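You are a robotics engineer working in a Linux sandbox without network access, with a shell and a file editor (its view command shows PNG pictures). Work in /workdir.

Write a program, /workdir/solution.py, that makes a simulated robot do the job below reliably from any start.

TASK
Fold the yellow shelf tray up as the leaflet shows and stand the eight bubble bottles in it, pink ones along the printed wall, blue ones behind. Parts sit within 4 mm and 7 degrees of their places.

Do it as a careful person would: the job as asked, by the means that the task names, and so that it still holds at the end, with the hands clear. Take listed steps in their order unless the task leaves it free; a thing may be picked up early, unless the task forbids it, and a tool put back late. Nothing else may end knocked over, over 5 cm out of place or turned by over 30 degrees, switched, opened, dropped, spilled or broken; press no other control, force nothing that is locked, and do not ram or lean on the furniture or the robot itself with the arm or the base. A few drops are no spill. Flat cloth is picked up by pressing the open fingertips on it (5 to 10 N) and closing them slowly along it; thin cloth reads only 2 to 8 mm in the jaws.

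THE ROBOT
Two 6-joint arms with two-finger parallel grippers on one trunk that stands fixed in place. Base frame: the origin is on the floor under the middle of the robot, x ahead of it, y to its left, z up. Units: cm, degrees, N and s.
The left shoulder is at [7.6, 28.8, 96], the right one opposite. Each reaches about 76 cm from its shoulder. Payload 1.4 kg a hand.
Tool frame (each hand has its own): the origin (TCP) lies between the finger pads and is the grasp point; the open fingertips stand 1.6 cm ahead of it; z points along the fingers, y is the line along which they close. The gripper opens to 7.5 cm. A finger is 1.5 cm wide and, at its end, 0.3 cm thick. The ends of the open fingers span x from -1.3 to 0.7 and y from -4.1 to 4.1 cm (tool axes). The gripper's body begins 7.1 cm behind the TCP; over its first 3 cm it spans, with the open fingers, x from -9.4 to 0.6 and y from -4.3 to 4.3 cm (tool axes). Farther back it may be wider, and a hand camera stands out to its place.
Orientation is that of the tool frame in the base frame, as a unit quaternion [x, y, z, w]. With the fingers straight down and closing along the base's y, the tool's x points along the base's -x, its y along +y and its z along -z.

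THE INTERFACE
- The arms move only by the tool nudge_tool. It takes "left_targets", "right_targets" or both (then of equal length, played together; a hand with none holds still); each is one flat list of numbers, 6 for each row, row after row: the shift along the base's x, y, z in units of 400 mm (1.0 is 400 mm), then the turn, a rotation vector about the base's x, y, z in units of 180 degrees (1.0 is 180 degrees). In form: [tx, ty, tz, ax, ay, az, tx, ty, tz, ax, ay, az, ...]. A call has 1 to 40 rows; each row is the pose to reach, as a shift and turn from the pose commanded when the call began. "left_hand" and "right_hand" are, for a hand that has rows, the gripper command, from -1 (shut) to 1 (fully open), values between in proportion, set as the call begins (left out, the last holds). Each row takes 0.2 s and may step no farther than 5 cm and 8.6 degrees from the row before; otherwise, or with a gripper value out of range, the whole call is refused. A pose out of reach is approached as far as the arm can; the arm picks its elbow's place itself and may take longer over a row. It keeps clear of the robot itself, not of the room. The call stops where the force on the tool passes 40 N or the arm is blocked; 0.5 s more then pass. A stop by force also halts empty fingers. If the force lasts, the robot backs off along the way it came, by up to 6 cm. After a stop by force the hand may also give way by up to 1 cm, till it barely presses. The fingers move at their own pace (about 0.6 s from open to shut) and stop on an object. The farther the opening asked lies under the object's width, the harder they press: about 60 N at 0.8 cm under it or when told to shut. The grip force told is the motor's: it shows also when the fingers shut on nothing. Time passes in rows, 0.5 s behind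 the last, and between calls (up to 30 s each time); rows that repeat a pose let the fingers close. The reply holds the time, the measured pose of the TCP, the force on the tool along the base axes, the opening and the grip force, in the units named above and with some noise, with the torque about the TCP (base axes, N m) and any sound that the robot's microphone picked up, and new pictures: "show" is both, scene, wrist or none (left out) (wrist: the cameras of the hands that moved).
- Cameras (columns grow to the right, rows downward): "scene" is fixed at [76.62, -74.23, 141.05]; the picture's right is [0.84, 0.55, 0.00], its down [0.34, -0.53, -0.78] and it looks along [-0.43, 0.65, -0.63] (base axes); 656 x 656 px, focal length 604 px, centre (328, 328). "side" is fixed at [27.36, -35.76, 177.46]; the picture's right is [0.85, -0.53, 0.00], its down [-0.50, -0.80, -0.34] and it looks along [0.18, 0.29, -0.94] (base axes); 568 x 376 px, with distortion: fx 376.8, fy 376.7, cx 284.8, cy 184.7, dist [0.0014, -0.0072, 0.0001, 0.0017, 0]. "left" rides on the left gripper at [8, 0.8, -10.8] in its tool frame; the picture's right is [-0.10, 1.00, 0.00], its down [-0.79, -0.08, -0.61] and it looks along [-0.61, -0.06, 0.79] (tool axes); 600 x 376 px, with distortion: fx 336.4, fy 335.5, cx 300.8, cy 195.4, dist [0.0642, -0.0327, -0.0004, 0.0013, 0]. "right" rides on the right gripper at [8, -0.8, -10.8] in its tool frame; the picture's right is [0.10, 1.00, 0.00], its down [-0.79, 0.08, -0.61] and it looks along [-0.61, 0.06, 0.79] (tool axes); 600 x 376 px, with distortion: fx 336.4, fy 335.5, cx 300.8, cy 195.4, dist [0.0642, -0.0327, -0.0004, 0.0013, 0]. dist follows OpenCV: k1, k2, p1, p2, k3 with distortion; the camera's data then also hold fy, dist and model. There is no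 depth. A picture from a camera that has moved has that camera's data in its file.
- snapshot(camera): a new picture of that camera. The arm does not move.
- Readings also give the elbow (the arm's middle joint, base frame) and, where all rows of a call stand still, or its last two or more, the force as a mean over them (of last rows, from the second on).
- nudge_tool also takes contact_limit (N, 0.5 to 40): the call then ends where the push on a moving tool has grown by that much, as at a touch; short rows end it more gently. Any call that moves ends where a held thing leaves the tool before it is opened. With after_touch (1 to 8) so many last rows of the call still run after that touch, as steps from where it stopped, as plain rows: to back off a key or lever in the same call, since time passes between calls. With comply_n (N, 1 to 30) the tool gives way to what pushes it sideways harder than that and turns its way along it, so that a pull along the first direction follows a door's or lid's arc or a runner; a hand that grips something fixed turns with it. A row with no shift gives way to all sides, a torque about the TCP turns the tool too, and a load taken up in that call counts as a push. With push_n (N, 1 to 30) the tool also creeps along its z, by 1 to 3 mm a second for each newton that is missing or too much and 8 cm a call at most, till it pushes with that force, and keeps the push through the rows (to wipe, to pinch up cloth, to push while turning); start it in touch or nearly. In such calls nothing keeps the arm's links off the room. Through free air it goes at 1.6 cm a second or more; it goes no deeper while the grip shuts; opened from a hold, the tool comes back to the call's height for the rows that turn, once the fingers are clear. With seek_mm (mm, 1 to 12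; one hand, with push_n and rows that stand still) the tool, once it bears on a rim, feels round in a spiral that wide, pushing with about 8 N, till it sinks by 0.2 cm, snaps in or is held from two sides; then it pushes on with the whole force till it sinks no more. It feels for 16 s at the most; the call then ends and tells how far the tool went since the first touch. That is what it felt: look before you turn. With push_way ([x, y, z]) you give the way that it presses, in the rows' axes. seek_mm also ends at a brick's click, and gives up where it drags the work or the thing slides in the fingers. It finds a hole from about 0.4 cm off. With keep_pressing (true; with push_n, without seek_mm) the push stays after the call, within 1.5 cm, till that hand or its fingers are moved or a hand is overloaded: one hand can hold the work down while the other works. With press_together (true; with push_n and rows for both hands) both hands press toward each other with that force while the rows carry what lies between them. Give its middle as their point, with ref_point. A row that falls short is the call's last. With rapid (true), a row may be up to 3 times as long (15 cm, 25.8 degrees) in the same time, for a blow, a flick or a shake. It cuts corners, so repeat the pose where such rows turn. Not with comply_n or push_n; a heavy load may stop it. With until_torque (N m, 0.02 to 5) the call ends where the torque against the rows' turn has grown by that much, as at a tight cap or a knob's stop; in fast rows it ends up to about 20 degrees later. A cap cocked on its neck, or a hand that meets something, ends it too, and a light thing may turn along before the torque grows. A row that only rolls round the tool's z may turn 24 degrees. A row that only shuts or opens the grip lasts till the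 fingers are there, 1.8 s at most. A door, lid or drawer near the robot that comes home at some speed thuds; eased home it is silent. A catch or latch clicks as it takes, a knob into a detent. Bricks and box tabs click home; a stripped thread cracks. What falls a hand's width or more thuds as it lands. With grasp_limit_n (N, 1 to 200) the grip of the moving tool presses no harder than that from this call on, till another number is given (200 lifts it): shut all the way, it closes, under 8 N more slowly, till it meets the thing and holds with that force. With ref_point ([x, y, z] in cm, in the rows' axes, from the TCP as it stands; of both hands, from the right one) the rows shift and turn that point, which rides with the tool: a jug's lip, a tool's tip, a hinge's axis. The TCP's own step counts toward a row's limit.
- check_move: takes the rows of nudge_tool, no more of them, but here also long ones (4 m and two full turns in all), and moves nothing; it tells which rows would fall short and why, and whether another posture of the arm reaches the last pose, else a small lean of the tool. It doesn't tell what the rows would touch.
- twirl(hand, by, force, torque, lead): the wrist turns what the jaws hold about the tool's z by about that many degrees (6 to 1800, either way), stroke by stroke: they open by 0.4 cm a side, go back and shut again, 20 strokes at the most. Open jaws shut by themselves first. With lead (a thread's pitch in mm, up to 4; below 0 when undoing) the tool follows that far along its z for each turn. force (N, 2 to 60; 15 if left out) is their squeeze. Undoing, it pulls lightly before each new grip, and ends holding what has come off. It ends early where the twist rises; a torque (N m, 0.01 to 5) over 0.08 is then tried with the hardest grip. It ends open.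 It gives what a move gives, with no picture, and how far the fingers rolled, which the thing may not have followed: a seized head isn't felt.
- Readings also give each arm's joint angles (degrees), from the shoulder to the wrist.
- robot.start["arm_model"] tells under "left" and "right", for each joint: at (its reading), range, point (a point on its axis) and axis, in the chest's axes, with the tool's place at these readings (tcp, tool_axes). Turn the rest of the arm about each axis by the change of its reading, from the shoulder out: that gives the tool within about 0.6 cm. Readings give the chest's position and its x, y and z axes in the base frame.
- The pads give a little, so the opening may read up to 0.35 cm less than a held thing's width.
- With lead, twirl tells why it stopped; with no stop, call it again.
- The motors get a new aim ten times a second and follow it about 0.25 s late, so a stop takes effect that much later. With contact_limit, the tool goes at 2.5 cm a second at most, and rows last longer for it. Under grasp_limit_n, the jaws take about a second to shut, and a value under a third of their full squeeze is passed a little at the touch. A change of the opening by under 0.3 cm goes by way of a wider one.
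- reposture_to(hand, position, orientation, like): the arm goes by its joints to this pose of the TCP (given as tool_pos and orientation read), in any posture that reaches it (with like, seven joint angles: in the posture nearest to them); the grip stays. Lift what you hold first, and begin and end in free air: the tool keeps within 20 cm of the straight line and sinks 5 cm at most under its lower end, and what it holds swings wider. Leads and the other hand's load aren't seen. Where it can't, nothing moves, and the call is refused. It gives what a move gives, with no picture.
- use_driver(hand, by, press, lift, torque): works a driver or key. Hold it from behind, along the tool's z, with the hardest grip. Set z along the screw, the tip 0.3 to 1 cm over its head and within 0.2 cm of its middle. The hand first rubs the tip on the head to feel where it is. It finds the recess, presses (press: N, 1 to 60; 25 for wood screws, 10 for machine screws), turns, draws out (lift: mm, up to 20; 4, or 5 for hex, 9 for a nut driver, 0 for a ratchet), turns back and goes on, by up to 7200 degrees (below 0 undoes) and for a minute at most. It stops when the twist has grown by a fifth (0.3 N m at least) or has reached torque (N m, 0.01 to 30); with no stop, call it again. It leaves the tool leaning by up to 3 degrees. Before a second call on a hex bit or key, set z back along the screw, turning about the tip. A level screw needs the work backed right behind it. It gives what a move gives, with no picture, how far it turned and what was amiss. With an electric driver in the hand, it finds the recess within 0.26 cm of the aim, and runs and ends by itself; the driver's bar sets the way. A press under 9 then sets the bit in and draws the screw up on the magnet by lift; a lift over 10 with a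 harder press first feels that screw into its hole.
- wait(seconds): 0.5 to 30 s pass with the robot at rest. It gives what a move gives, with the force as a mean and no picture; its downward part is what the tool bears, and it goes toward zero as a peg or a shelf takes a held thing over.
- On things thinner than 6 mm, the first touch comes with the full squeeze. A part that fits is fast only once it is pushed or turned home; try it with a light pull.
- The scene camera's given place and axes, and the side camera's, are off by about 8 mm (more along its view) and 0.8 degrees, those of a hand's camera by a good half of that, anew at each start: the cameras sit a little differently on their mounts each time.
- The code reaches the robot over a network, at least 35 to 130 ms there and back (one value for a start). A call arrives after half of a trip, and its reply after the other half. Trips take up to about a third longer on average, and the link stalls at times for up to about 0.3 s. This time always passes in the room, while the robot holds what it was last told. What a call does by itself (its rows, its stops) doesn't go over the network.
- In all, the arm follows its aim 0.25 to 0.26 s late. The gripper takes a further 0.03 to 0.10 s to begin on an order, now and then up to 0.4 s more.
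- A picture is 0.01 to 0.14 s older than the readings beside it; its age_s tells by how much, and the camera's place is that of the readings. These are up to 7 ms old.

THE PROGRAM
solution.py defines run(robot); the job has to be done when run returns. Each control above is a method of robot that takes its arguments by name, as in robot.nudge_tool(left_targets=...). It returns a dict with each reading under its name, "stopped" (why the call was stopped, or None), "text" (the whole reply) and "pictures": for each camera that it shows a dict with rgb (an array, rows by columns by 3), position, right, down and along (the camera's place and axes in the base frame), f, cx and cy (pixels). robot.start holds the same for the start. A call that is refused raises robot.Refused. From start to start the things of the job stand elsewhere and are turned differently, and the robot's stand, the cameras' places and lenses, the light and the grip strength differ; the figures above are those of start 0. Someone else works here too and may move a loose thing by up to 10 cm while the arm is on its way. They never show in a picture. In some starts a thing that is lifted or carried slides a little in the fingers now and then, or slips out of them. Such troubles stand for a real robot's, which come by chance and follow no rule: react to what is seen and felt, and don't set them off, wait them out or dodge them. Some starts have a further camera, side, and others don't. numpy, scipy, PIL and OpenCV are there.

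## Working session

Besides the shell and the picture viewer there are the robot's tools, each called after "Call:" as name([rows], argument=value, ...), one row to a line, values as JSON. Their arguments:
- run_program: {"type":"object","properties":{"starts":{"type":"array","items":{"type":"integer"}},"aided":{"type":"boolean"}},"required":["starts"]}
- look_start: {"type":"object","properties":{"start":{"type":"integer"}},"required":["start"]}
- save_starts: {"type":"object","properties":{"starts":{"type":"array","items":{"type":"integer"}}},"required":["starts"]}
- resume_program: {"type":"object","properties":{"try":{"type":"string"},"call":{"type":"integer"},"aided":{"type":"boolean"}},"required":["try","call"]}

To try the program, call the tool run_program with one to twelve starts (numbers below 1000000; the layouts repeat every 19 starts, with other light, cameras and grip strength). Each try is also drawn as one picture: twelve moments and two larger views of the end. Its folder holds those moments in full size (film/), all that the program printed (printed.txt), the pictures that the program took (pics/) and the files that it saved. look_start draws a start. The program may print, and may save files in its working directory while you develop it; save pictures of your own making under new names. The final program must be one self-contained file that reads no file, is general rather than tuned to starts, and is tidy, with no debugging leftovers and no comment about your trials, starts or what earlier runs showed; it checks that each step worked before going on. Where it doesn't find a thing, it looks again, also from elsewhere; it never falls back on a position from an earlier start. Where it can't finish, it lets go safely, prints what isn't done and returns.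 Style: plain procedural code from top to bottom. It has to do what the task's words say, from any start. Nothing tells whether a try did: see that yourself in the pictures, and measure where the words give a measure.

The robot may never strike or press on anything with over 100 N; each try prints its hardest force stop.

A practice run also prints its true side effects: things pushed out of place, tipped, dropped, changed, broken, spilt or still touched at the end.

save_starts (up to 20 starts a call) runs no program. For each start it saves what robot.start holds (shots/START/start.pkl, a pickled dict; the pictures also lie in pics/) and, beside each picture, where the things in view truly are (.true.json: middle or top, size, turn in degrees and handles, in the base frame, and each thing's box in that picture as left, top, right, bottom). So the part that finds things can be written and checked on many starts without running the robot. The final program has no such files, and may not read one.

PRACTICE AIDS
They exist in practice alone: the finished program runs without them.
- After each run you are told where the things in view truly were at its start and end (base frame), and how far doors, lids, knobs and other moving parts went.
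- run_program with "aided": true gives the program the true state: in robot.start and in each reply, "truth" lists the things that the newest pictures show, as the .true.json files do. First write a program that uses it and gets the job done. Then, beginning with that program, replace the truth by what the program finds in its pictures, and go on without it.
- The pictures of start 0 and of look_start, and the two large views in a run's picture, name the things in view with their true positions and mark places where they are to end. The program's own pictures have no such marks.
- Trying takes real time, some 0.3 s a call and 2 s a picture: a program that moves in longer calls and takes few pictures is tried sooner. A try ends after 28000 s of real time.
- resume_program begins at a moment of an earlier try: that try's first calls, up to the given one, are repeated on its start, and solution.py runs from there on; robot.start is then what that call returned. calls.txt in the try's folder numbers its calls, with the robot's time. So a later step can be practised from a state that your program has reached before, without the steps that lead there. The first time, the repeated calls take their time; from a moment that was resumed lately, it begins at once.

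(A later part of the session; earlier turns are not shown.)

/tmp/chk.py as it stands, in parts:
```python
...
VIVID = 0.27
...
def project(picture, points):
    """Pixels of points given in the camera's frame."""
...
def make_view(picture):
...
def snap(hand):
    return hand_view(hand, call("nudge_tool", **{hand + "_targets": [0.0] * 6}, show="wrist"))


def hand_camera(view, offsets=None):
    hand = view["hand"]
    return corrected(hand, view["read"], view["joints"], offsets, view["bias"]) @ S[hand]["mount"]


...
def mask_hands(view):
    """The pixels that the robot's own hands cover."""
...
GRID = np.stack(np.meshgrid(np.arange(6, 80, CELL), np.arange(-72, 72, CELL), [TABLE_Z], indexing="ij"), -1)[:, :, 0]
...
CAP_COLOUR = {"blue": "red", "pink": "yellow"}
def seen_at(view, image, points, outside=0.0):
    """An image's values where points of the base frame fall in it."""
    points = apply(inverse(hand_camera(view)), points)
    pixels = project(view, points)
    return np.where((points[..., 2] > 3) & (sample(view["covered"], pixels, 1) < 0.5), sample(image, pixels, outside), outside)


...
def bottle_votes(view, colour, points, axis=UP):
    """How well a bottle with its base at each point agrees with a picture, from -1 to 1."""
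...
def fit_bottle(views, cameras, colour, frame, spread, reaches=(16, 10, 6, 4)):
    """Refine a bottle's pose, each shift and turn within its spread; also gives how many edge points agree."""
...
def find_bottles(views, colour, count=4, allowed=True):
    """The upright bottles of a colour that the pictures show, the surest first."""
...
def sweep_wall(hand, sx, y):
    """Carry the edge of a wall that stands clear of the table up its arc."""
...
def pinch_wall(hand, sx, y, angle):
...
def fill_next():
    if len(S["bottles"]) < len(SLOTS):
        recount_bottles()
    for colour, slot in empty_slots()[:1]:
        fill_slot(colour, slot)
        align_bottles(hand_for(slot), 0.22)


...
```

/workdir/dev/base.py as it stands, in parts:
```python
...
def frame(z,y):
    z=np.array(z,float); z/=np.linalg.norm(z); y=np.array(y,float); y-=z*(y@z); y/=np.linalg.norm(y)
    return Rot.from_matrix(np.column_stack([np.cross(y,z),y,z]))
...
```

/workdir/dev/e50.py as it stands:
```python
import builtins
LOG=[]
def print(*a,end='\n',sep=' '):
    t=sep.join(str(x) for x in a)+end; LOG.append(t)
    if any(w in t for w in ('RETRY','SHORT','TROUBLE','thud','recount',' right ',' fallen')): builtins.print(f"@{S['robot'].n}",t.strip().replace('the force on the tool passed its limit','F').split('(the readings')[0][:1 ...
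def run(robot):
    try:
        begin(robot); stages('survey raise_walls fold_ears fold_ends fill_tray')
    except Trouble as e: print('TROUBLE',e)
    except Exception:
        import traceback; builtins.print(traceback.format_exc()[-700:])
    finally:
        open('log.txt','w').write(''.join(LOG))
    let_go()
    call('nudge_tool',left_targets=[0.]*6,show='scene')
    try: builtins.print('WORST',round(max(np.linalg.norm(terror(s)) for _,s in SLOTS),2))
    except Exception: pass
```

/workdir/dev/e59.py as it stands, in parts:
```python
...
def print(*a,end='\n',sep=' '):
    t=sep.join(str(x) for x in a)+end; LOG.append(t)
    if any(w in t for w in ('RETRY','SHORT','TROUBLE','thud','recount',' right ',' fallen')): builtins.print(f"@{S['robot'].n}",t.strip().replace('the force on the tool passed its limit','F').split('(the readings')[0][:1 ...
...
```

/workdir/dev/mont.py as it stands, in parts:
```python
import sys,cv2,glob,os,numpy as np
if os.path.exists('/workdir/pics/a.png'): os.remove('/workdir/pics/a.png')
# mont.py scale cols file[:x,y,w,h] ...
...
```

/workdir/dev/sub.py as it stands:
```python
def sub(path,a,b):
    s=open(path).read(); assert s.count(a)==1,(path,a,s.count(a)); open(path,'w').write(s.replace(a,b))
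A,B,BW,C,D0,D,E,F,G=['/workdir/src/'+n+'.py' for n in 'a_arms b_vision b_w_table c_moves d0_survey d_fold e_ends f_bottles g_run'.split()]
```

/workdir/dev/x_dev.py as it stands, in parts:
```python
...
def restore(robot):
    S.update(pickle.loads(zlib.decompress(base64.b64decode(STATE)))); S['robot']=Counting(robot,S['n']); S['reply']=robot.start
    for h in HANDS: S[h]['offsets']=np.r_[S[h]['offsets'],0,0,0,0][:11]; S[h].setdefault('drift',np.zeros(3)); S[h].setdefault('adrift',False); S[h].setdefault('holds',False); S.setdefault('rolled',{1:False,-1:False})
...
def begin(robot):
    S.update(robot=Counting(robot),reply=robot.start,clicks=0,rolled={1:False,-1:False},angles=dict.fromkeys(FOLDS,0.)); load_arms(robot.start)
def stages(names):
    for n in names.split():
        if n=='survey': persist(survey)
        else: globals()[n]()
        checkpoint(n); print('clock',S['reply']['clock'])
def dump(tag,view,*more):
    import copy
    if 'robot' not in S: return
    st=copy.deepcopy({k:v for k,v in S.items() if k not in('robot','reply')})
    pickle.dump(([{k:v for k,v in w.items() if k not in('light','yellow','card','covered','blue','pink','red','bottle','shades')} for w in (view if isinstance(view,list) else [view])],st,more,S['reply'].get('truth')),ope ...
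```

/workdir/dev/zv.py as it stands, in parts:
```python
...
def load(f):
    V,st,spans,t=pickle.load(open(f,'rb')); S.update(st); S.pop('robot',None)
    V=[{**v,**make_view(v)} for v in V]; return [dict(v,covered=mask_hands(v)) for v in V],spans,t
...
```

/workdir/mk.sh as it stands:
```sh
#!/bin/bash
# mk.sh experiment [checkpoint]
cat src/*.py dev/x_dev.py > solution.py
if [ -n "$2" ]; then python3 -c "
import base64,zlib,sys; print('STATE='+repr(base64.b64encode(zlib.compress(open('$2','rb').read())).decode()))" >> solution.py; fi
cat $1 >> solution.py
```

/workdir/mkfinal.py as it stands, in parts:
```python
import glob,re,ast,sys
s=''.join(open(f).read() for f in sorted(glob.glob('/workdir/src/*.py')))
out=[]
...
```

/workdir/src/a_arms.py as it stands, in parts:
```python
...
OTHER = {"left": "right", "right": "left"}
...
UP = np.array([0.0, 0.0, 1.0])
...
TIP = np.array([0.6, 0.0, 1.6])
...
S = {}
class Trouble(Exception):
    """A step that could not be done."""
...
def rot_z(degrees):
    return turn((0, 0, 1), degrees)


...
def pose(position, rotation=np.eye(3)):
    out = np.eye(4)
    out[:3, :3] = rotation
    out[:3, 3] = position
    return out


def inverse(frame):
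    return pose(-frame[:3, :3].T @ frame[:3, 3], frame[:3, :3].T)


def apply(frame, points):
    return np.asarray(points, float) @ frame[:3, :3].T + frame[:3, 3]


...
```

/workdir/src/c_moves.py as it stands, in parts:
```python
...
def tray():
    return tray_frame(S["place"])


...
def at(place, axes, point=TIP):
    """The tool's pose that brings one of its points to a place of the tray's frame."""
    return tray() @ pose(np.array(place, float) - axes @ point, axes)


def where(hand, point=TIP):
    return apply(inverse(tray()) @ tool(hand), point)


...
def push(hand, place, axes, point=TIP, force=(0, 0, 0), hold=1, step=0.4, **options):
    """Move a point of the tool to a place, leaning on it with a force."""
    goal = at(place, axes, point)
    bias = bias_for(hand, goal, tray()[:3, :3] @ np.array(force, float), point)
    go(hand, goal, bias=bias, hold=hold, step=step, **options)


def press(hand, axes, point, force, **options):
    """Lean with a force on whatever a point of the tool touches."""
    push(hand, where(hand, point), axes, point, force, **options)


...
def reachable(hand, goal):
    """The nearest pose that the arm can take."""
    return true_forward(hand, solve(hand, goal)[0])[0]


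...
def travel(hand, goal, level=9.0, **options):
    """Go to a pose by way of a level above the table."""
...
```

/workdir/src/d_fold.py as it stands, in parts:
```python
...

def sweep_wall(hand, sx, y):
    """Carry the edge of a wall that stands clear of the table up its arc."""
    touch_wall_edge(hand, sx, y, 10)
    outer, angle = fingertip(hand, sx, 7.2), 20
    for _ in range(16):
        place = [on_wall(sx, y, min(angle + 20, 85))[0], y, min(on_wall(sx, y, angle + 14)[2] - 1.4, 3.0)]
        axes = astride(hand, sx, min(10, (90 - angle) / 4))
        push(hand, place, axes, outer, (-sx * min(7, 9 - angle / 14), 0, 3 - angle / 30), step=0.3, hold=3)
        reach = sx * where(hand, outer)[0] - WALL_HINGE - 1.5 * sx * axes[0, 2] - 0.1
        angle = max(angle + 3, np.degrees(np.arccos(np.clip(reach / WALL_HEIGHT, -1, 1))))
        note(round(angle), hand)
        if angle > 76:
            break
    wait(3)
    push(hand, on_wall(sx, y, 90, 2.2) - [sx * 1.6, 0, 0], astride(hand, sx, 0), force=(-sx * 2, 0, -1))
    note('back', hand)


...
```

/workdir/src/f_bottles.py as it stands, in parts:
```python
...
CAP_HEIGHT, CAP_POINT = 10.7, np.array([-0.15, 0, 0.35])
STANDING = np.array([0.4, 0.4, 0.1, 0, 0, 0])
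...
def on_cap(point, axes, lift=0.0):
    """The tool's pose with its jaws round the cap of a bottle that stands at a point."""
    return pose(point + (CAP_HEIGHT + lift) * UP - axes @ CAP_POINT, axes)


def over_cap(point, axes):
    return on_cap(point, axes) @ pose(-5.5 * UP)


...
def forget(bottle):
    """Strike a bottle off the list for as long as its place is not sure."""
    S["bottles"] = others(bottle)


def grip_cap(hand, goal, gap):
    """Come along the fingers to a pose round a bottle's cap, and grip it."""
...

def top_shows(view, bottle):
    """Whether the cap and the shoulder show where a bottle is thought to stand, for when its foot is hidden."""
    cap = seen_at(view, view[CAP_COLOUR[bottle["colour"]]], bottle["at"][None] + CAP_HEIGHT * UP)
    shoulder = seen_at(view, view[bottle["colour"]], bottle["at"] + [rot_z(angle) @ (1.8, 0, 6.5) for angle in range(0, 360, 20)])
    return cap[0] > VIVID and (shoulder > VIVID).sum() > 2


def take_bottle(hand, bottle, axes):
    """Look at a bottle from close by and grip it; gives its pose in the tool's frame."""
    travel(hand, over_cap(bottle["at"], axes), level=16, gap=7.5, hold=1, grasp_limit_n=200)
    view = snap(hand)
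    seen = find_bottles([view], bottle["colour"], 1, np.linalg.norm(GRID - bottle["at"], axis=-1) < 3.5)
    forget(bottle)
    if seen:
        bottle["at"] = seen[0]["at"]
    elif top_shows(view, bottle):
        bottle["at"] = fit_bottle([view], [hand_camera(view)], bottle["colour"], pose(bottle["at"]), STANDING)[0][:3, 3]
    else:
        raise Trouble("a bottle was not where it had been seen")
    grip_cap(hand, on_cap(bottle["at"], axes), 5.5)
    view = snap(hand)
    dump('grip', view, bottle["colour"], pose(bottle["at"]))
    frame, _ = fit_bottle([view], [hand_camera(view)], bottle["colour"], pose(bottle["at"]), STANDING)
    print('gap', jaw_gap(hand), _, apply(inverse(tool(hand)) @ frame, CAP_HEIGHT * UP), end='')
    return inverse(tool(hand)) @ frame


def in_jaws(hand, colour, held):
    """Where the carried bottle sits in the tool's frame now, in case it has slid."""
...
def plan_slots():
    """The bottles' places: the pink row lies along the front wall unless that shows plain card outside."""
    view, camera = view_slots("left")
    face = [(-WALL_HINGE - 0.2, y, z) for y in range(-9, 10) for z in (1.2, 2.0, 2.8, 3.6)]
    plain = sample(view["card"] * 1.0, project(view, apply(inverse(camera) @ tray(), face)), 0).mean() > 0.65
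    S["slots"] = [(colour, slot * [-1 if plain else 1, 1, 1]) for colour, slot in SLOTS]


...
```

```bash
cd /workdir && python3 - <<'EOF'
exec(open('dev/sub.py').read())
sub(F,'''    view = snap(hand)
    seen = find_bottles''','''    view = snap(hand)
    dump('over', view, bottle["colour"], bottle["at"])
    seen = find_bottles''')
s=open('dev/e50.py').read()
s=s.replace("begin(robot); stages('survey raise_walls fold_ears fold_ends fill_tray')","restore(robot); plan_slots(); fill_next()")
open('dev/e60.py','w').write(s)
EOF
./mk.sh dev/e60.py runs/133_start222/ck_fold_ends.pkl
```

```text
(no output)
```

Call:
resume_program(try="runs/133_start222", call=561, aided=true)

```text
start 222: the program ran to its end; ended at 954 s after 41 calls; force stops 1, the hardest at 40 N; side effects: none; picture: runs/134_start222/film.png
truly, at the start (base frame, cm): yellow shelf tray middle [36.8, 2.6, 74.1], turned -97.0 degrees; small bubble bottle middle [22.1, 28.5, 79.9], turned 174.0 degrees; small bubble bottle middle [23.3, -21.9, 79.9], turned 23.0 degrees; small bubble bottle middle [25.0, 42.1, 79.9], turned 6.0 degrees; small bubble bottle middle [24.1, -30.9, 79.9], turned 80.0 degrees; small bubble bottle middle [39.7, -32.1, 79.9], turned 12.0 degrees; small bubble bottle middle [44.0, 31.3, 79.9], turned 16.0 degrees; small bubble bottle middle [30.8, -37.1, 79.9], turned 7.0 degrees; small bubble bottle middle [30.7, 27.5, 79.9], turned 150.0 degrees; yellow shelf tray left front ear middle [30.6, 16.0, 74.1], turned to -0.0 degrees (shut 90.0, open 0.0); yellow shelf tray left outer wall middle [38.4, 15.5, 74.1], turned to 0.0 degrees (shut 90.0, open 0.0); yellow shelf tray left wall top middle [38.7, 18.2, 74.1], turned to -0.0 degrees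 (shut 90.0, open 0.0); yellow shelf tray front wall middle [28.9, 3.5, 74.1], turned to -0.0 degrees (shut 90.0, open 0.0); yellow shelf tray left inner wall middle [39.0, 21.0, 74.1], turned to -0.0 degrees (shut 90.0, open 0.0); yellow shelf tray left back ear middle [46.0, 14.1, 74.1], turned to 0.0 degrees (shut 90.0, open 0.0); yellow shelf tray right inner wall middle [34.6, -15.8, 74.1], turned to -0.0 degrees (shut 90.0, open 0.0)
truly, at the end (base frame, cm): yellow shelf tray middle [39.6, 1.6, 74.1], turned -90.0 degrees; small bubble bottle middle [22.1, 28.5, 79.9], turned 174.0 degrees; small bubble bottle middle [38.4, -42.8, 79.9], turned 1.0 degrees; small bubble bottle middle [25.0, 42.1, 79.9], turned 6.0 degrees; small bubble bottle middle [31.0, -45.3, 79.9], turned 52.0 degrees; small bubble bottle middle [40.0, -35.3, 79.9], turned 6.0 degrees; small bubble bottle middle [44.6, 34.6, 79.9], turned 21.0 degrees; small bubble bottle middle [30.8, -37.1, 79.9], turned 7.0 degrees; small bubble bottle middle [33.7, 35.2, 79.9], turned 167.0 degrees; yellow shelf tray left wall top middle [39.7, 11.8, 79.0], turned to 93.1 degrees (shut 90.0, open 0.0); yellow shelf tray left front ear middle [36.6, 11.8, 76.5], turned to 89.4 degrees (shut 90.0, open 0.0); yellow shelf tray left outer wall middle [39.7, 12.1, 76.6], turned to 89.4 degrees (shut 90.0, open 0.0); yellow shelf tray left inner wall middle [39.7, 11.4, 76.6], turned to 86.0 degrees (shut 90.0, open 0.0); yellow shelf tray left back ear middle [43.0, 11.7, 76.6], turned to 89.4 degrees (shut 90.0, open 0.0); yellow shelf tray right wall top middle [39.6, -8.7, 79.0], turned to 92.8 degrees (shut 90.0, open 0.0); yellow shelf tray right front ear middle [36.4, -8.6, 76.5], turned to 89.4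 degrees (shut 90.0, open 0.0)
truly, parts that move: yellow shelf tray left front ear turns from 90 (shut) to 0 (open) degrees: -0 at the start, -5.7 to 150.3 on the way, 89.4 at the end; yellow shelf tray left outer wall turns from 90 (shut) to 0 (open) degrees: 0 at the start, 0 to 90.7 on the way, 89.4 at the end; yellow shelf tray left wall top turns from 90 (shut) to 0 (open) degrees: -0 at the start, -0.1 to 98.3 on the way, 93.1 at the end; yellow shelf tray front wall turns from 90 (shut) to 0 (open) degrees: -0 at the start, -0 to 144.1 on the way, 88.3 at the end; yellow shelf tray left inner wall turns from 90 (shut) to 0 (open) degrees: -0 at the start, -0.1 to 109.7 on the way, 86 at the end; yellow shelf tray left back ear turns from 90 (shut) to 0 (open) degrees: 0 at the start, -8.8 to 168.2 on the way, 89.4 at the end; yellow shelf tray right inner wall turns from 90 (shut) to 0 (open) degrees: -0 at the start, -0 to 106.9 on the way, 86.4 at the end; yellow shelf tray right wall top turns from 90 (shut) to 0 (open) degrees: -0 at the start, -0.1 to 97.7 on the way, 92.8 at the end
@598 TROUBLE a bottle was not where it had been seen
WORST 34.57
```

```bash
cd /workdir && cat dev/zr.py | head -20; cat > /tmp/o.py <<'EOF'
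import glob,pickle,sys
exec(''.join(open(f).read() for f in sorted(glob.glob('/workdir/src/*.py'))))
np.set_printoptions(suppress=True,precision=2,linewidth=200)
views,st,more,tr=pickle.load(open(glob.glob('/workdir/runs/134_start222/over_*.pkl')[0],'rb'))
S.update(st)
v=views[0]; v={**v,**make_view(v)}; v['covered']=mask_hands(v)
colour,at_=more
print(at_, hand_camera(v)[:3,3], v['read'][:3,3], v['joints'], S['left']['offsets'])
al=np.linalg.norm(GRID-at_,axis=-1)<3.5
votes=ndimage.gaussian_filter(bottle_votes(v,colour,GRID),1.5)*al
print(votes.max(), GRID.reshape(-1,3)[votes.argmax()], bottle_votes(v,colour,GRID)[al].max())
p=GRID.reshape(-1,3)[votes.argmax()]
print(fit_bottle([v],[hand_camera(v)],colour,pose(p),np.array([2,2,.1,0,0,0])))
print(top_shows(v,dict(at=at_,colour=colour)), seen_at(v,v['red'],at_[None]+CAP_HEIGHT*UP), seen_at(v, v[colour], at_ + [rot_z(angle) @ (1.8, 0, 6.5) for angle in range(0, 360, 20)]))
im=v['rgb'].copy()
for h in (0.8,2.5,4.5,6.5,10.5,11.6):
    px=project(v,apply(inverse(hand_camera(v)),p+h*UP)); cv2.circle(im,tuple(int(x) for x in px),1,(255,255,0),-1)
c=lambda a:np.repeat((np.clip(a,0,1)*255).astype(np.uint8)[...,None],3,2)
out=np.hstack([x[20:190,220:380] for x in (im,c(v['red']>VIVID),c(v['blue']>VIVID))])
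cv2.imwrite('/workdir/pics/a.png',cv2.resize(out,None,fx=2.5,fy=2.5)[...,::-1])
print(v['rgb'][125,294],v['red'][125,294],v['rgb'][100,294],v['red'][100,294])
EOF
python3 /tmp/o.py
```

```text
__name__='x'; exec(open('/workdir/dev/zb.py').read())
V,_,t=load(sys.argv[1])
ims=[v['rgb'][...,::-1] for v in V]
idx=[int(i) for i in sys.argv[2].split(',')]
cv2.imwrite('pics/a.png',np.vstack([np.hstack([ims[i] for i in idx[k:k+2]]) for k in range(0,len(idx),2)]))
[21.47 28.72 74.  ] [ 16.45  30.01 102.03] [22.59 28.03 90.05] [  5.   -5.7 129.6  60.9  88.5   0.9] [-0.11 -0.44  0.93  5.28  1.09 -0.18  1.33  0.82  2.03 -0.06  0.01]
0.18284042 [21.  29.5 74. ] 1.0
(array([[ 1.  ,  0.  ,  0.  , 21.44],
       [ 0.  ,  1.  ,  0.  , 28.8 ],
       [ 0.  ,  0.  ,  1.  , 74.04],
       [ 0.  ,  0.  ,  0.  ,  1.  ]]), np.int64(40))
False [0.26] [-0.54 -0.57 -0.57  0.27  0.6   0.6   0.58  0.59  0.6   0.56  0.51  0.6   0.47  0.4  -0.5  -0.48 -0.52 -0.53]
[203 100  95] 0.25252905 [82 43 51] 0.004756465
```

View /workdir/pics/a.png

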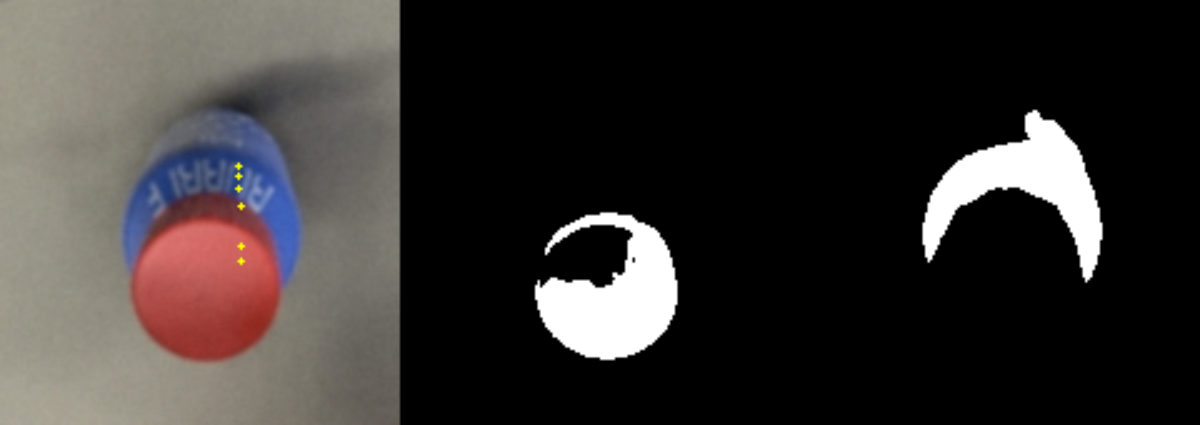

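```bash
cd /workdir && python3 - <<'EOF'
exec(open('dev/sub.py').read())
s=open(F).read()
a=s.index('def top_shows'); b=s.index('    grip_cap(hand, on_cap(bottle["at"], axes), 5.5)')
s=s[:a]+'''def top_shows(view, bottle):
    """Whether the cap and the shoulder show where a bottle is thought to stand, for when its foot is hidden."""
    ring = np.array([rot_z(angle)[:, 0] for angle in range(0, 360, 20)])
    cap = seen_at(view, view[CAP_COLOUR[bottle["colour"]]], bottle["at"] + ring + (CAP_HEIGHT + 0.7) * UP)
    shoulder = seen_at(view, view[bottle["colour"]], bottle["at"] + 1.8 * ring + 6.5 * UP)
    return (cap > VIVID).sum() > 5 and (shoulder > VIVID).sum() > 2


def spot_bottle(hand, bottle, axes):
    """Where a bottle stands, seen from just over its cap or else from higher up on either side."""
    for shift in (0, 0, 0), (2, 3, -4), (2, -3, -4):
        goal = reachable(hand, over_cap(bottle["at"], axes) @ pose(shift))
        travel(hand, goal, level=16, gap=7.5, hold=1, grasp_limit_n=200)
        view = snap(hand)
        dump('over', view, bottle["colour"], bottle["at"])
        seen = find_bottles([view], bottle["colour"], 1, np.linalg.norm(GRID - bottle["at"], axis=-1) < 3.5)
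        if seen:
            return seen[0]["at"]
        if top_shows(view, bottle):
            return fit_bottle([view], [hand_camera(view)], bottle["colour"], pose(bottle["at"]), STANDING)[0][:3, 3]
    raise Trouble("a bottle was not where it had been seen")


def take_bottle(hand, bottle, axes):
    """Look at a bottle from close by and grip it; gives its pose in the tool's frame."""
    forget(bottle)
    bottle["at"] = spot_bottle(hand, bottle, axes)
'''+s[b:]
open(F,'w').write(s)
EOF
python3 /tmp/o.py | tail -2 | cut -c1-60
for s in 226 228 225 222; do echo "== $s"; grep -n "RETRY" -B4 runs/133_start$s/log.txt | grep -v '^[0-9]*-$' | cut -c1-420 | head -14; done
```

```text
True [0.26] [-0.54 -0.57 -0.57  0.27  0.6   0.6   0.58  0.59
[203 100  95] 0.25252905 [82 43 51] 0.004756465
== 226
14- look132 0.96 [ 51.77 -10.22   1.1 ] [-0.13  0.08  0.1 ] fw=0/-0.0
16- look137 0.98 [ 51.58 -10.55   0.83] [-0.22 -0.25 -0.17] fw=0/0.0
17- [touch T=([51.8, -10.3, 74.1], -89.0, 0) g7.21/3 F-6,3,6 H1,0,11 [-11.43   6.11   0.07]] [touch  g7.21/2 F-4,1,4 H2,0,11 [-10.54   6.24   0.08]]
18:RETRY begin_walls () the left arm cannot reach [46.2 -3.8 77.4]
--
43- look285 0.91 [ 43.31   4.31 -19.27] [-0.19  0.31 -0.27] bw=31/36.5
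44- [touch  g7.24/2 F6,1,4 H-5,1,20 [10.21 -5.87  0.37]] [56 bw=55.0 rfe=-7.3 g7.24/2 F5,1,0 H-4,2,20] [82 T=([43.4, 4.0, 74.1], -110.0, 0) bw=80.6 g7.24/3 F7,2,-6 H-5,2,20] [back bw=73.2 g7.21/1 F4,2,-1 H-5,1,19]
45-  STOP call 296 stopped in row 4 (left hand): the force on the tool passed its limit at 40 N (the readings are from after the stop); the commanded pose is now the measured one
47:RETRY raise_wall ('right', 1) stopped in row 4 (left hand): the force on the tool passed its limit at 40 N (the readings are from after the stop); the commanded pose is now the measured one
== 228
23- [touch  g7.11/3 F-7,1,3 H4,-1,12 [-10.65   5.55   0.15]] [touch T=([44.8, -2.3, 74.1], -112.0, 0) g7.14/4 F-11,1,1 H4,0,12 [-10.42   5.74   0.14]] [-26 T=([45.0, -2.4, 74.1], -113.0, 0) fw=40.1 g6.42/7 F-12,-1,18 H4,-0,12] [rest fw=20.8 g7.49/0 F1,-1,-1 H3,-1,14]
25- look192 0.82 [ 44.26  -2.96 -23.72] [-0.64 -0.66 -0.72] fw=11/20.8
26- [touch  g7.26/2 F-9,0,3 H4,-1,13 [-10.38   5.45   0.18]]
27:RETRY begin_walls () the left arm cannot reach [41.8  5.  77.4]
== 225
17- look154 0.99 [ 37.52  -2.93 -23.92] [ 0.82 -0.03  0.08] fw=0/0.0
18- [touch T=([36.7, -2.9, 74.1], -114.0, 0) g7.21/2 F-4,-0,4 H3,0,13 [-10.35  -6.37   0.11]]
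19-  STOP call 160 stopped in row 3 (left hand): the force on the tool passed its limit at 40 N (the readings are from after the stop); the commanded pose is now the measured one
21:RETRY begin_walls () stopped in row 3 (left hand): the force on the tool passed its limit at 40 N (the readings are from after the stop); the commanded pose is now the measured one
--
52- look314 1.00 [ 39.5    4.08 -19.21] [ 0.8  -0.32 -0.21] bw=23/24.0
53- [touch T=([38.7, 4.4, 74.1], -109.0, 0) g7.07/1 F5,-1,5 H-4,-0,18 [10.04 -5.97  0.04]] [44 bw=43.2 g7.11/4 F8,-1,-0 H-3,0,18] [69 bw=69.3 rfe=-7.2 g7.11/3 F7,0,-1 H-4,-1,17] [85 bw=85.2 g7.11/2 F6,2,-3 H-4,-1,16] [back bw=72.7 g7.07/2 F2,0,1 H-3,-2,15]
54-  STOP call 326 stopped in row 3 (left hand): the force on the tool passed its limit at 40 N (the readings are from after the stop); the commanded pose is now the measured one
56:RETRY raise_wall ('right', 1) stopped in row 3 (left hand): the force on the tool passed its limit at 40 N (the readings are from after the stop); the commanded pose is now the measured one
== 222
17- look163 0.89 [36.44  2.78 -6.29] [-0.36  0.18  0.71] bw=0/0.0
18- [touch T=([36.8, 2.6, 74.1], -97.0, 0) g7.19/3 F6,-0,5 H-2,3,16 [10.33 -5.74 -0.01]] [-26 T=([36.7, 2.5, 74.1], -98.0, 0) bw=38.6 g6.6/9 F12,0,18 H-4,1,16]
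19-  STOP call 182 stopped in row 8 (left hand): the force on the tool passed its limit at 40 N (the readings are from after the stop); the commanded pose is now the measured one
21:RETRY begin_walls () stopped in row 8 (left hand): the force on the tool passed its limit at 40 N (the readings are from after the stop); the commanded pose is now the measured one
--
102-clock 930.3
104- slots 0.66 [39.31  1.75 -0.06] 
105-bring blue [21.47 28.72] [30. 28.] [30. 28.] 1.0 10 
106:RETRY fill_next () a bottle was not where it had been seen
108-recount {'blue': 0, 'pink': 0}
110-bring blue [21.55 28.67] [26. 28.] [30.  28.5] 1.0 10 
111:RETRY fill_next () a bottle was not where it had been seen
113-recount {'blue': 0, 'pink': 0}
115-bring blue [21.57 28.8 ] [26. 28.] [30.  28.5] 1.0 10 
```

```bash
cd /workdir && python3 - <<'EOF'
exec(open('dev/sub.py').read())
sub(C,'''    """Lean with a force on whatever a point of the tool touches."""
    push(hand, where(hand, point), axes, point, force, **options)
''','''    """Lean with a force on whatever a point of the tool touches, with the axes as near these as the wrist allows."""
    place = where(hand, point)
    for _ in range(4):
        axes = tray()[:3, :3].T @ reachable(hand, at(place, axes, point))[:3, :3]
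    push(hand, place, axes, point, force, **options)
''')
sub(D,'''    sweep_wall(hand, sx, y)
    pinch_wall(hand, sx, y, 90)
''','''    sweep_wall(hand, sx, y)
    press(OTHER[hand], axes, TIP, (0, 0, -4))
    pinch_wall(hand, sx, y, 90)
''')
EOF
grep -n "press(" src/*.py | cut -c1-160; ./mk.sh dev/e50.py
```

```text
src/c_moves.py:42:def press(hand, axes, point, force, **options):
src/c_moves.py:103:            with suppress(Trouble):
src/c_moves.py:106:        with suppress(Trouble):
src/c_moves.py:110:            with suppress(Trouble):
src/d_fold.py:45:        press(hand, astride(hand, sx, roll), inner, force, swing=1.2, gap=0, grasp_limit_n=11, hold=1 if roll > -6 else 5)
src/d_fold.py:51:        press(hand, astride(hand, sx, -12), inner, (-sx * 5, 0, -15), swing=2)
src/d_fold.py:52:    press(hand, astride(hand, sx, -5), inner, (0, 0, -5), swing=3, gap=7.5)
src/d_fold.py:117:    press(hand, axes, TIP, force)
src/d_fold.py:131:    press(OTHER[hand], axes, TIP, (3 * sx, 0, -17))
src/d_fold.py:133:    press(OTHER[hand], axes, TIP, (0, 0, -4))
```

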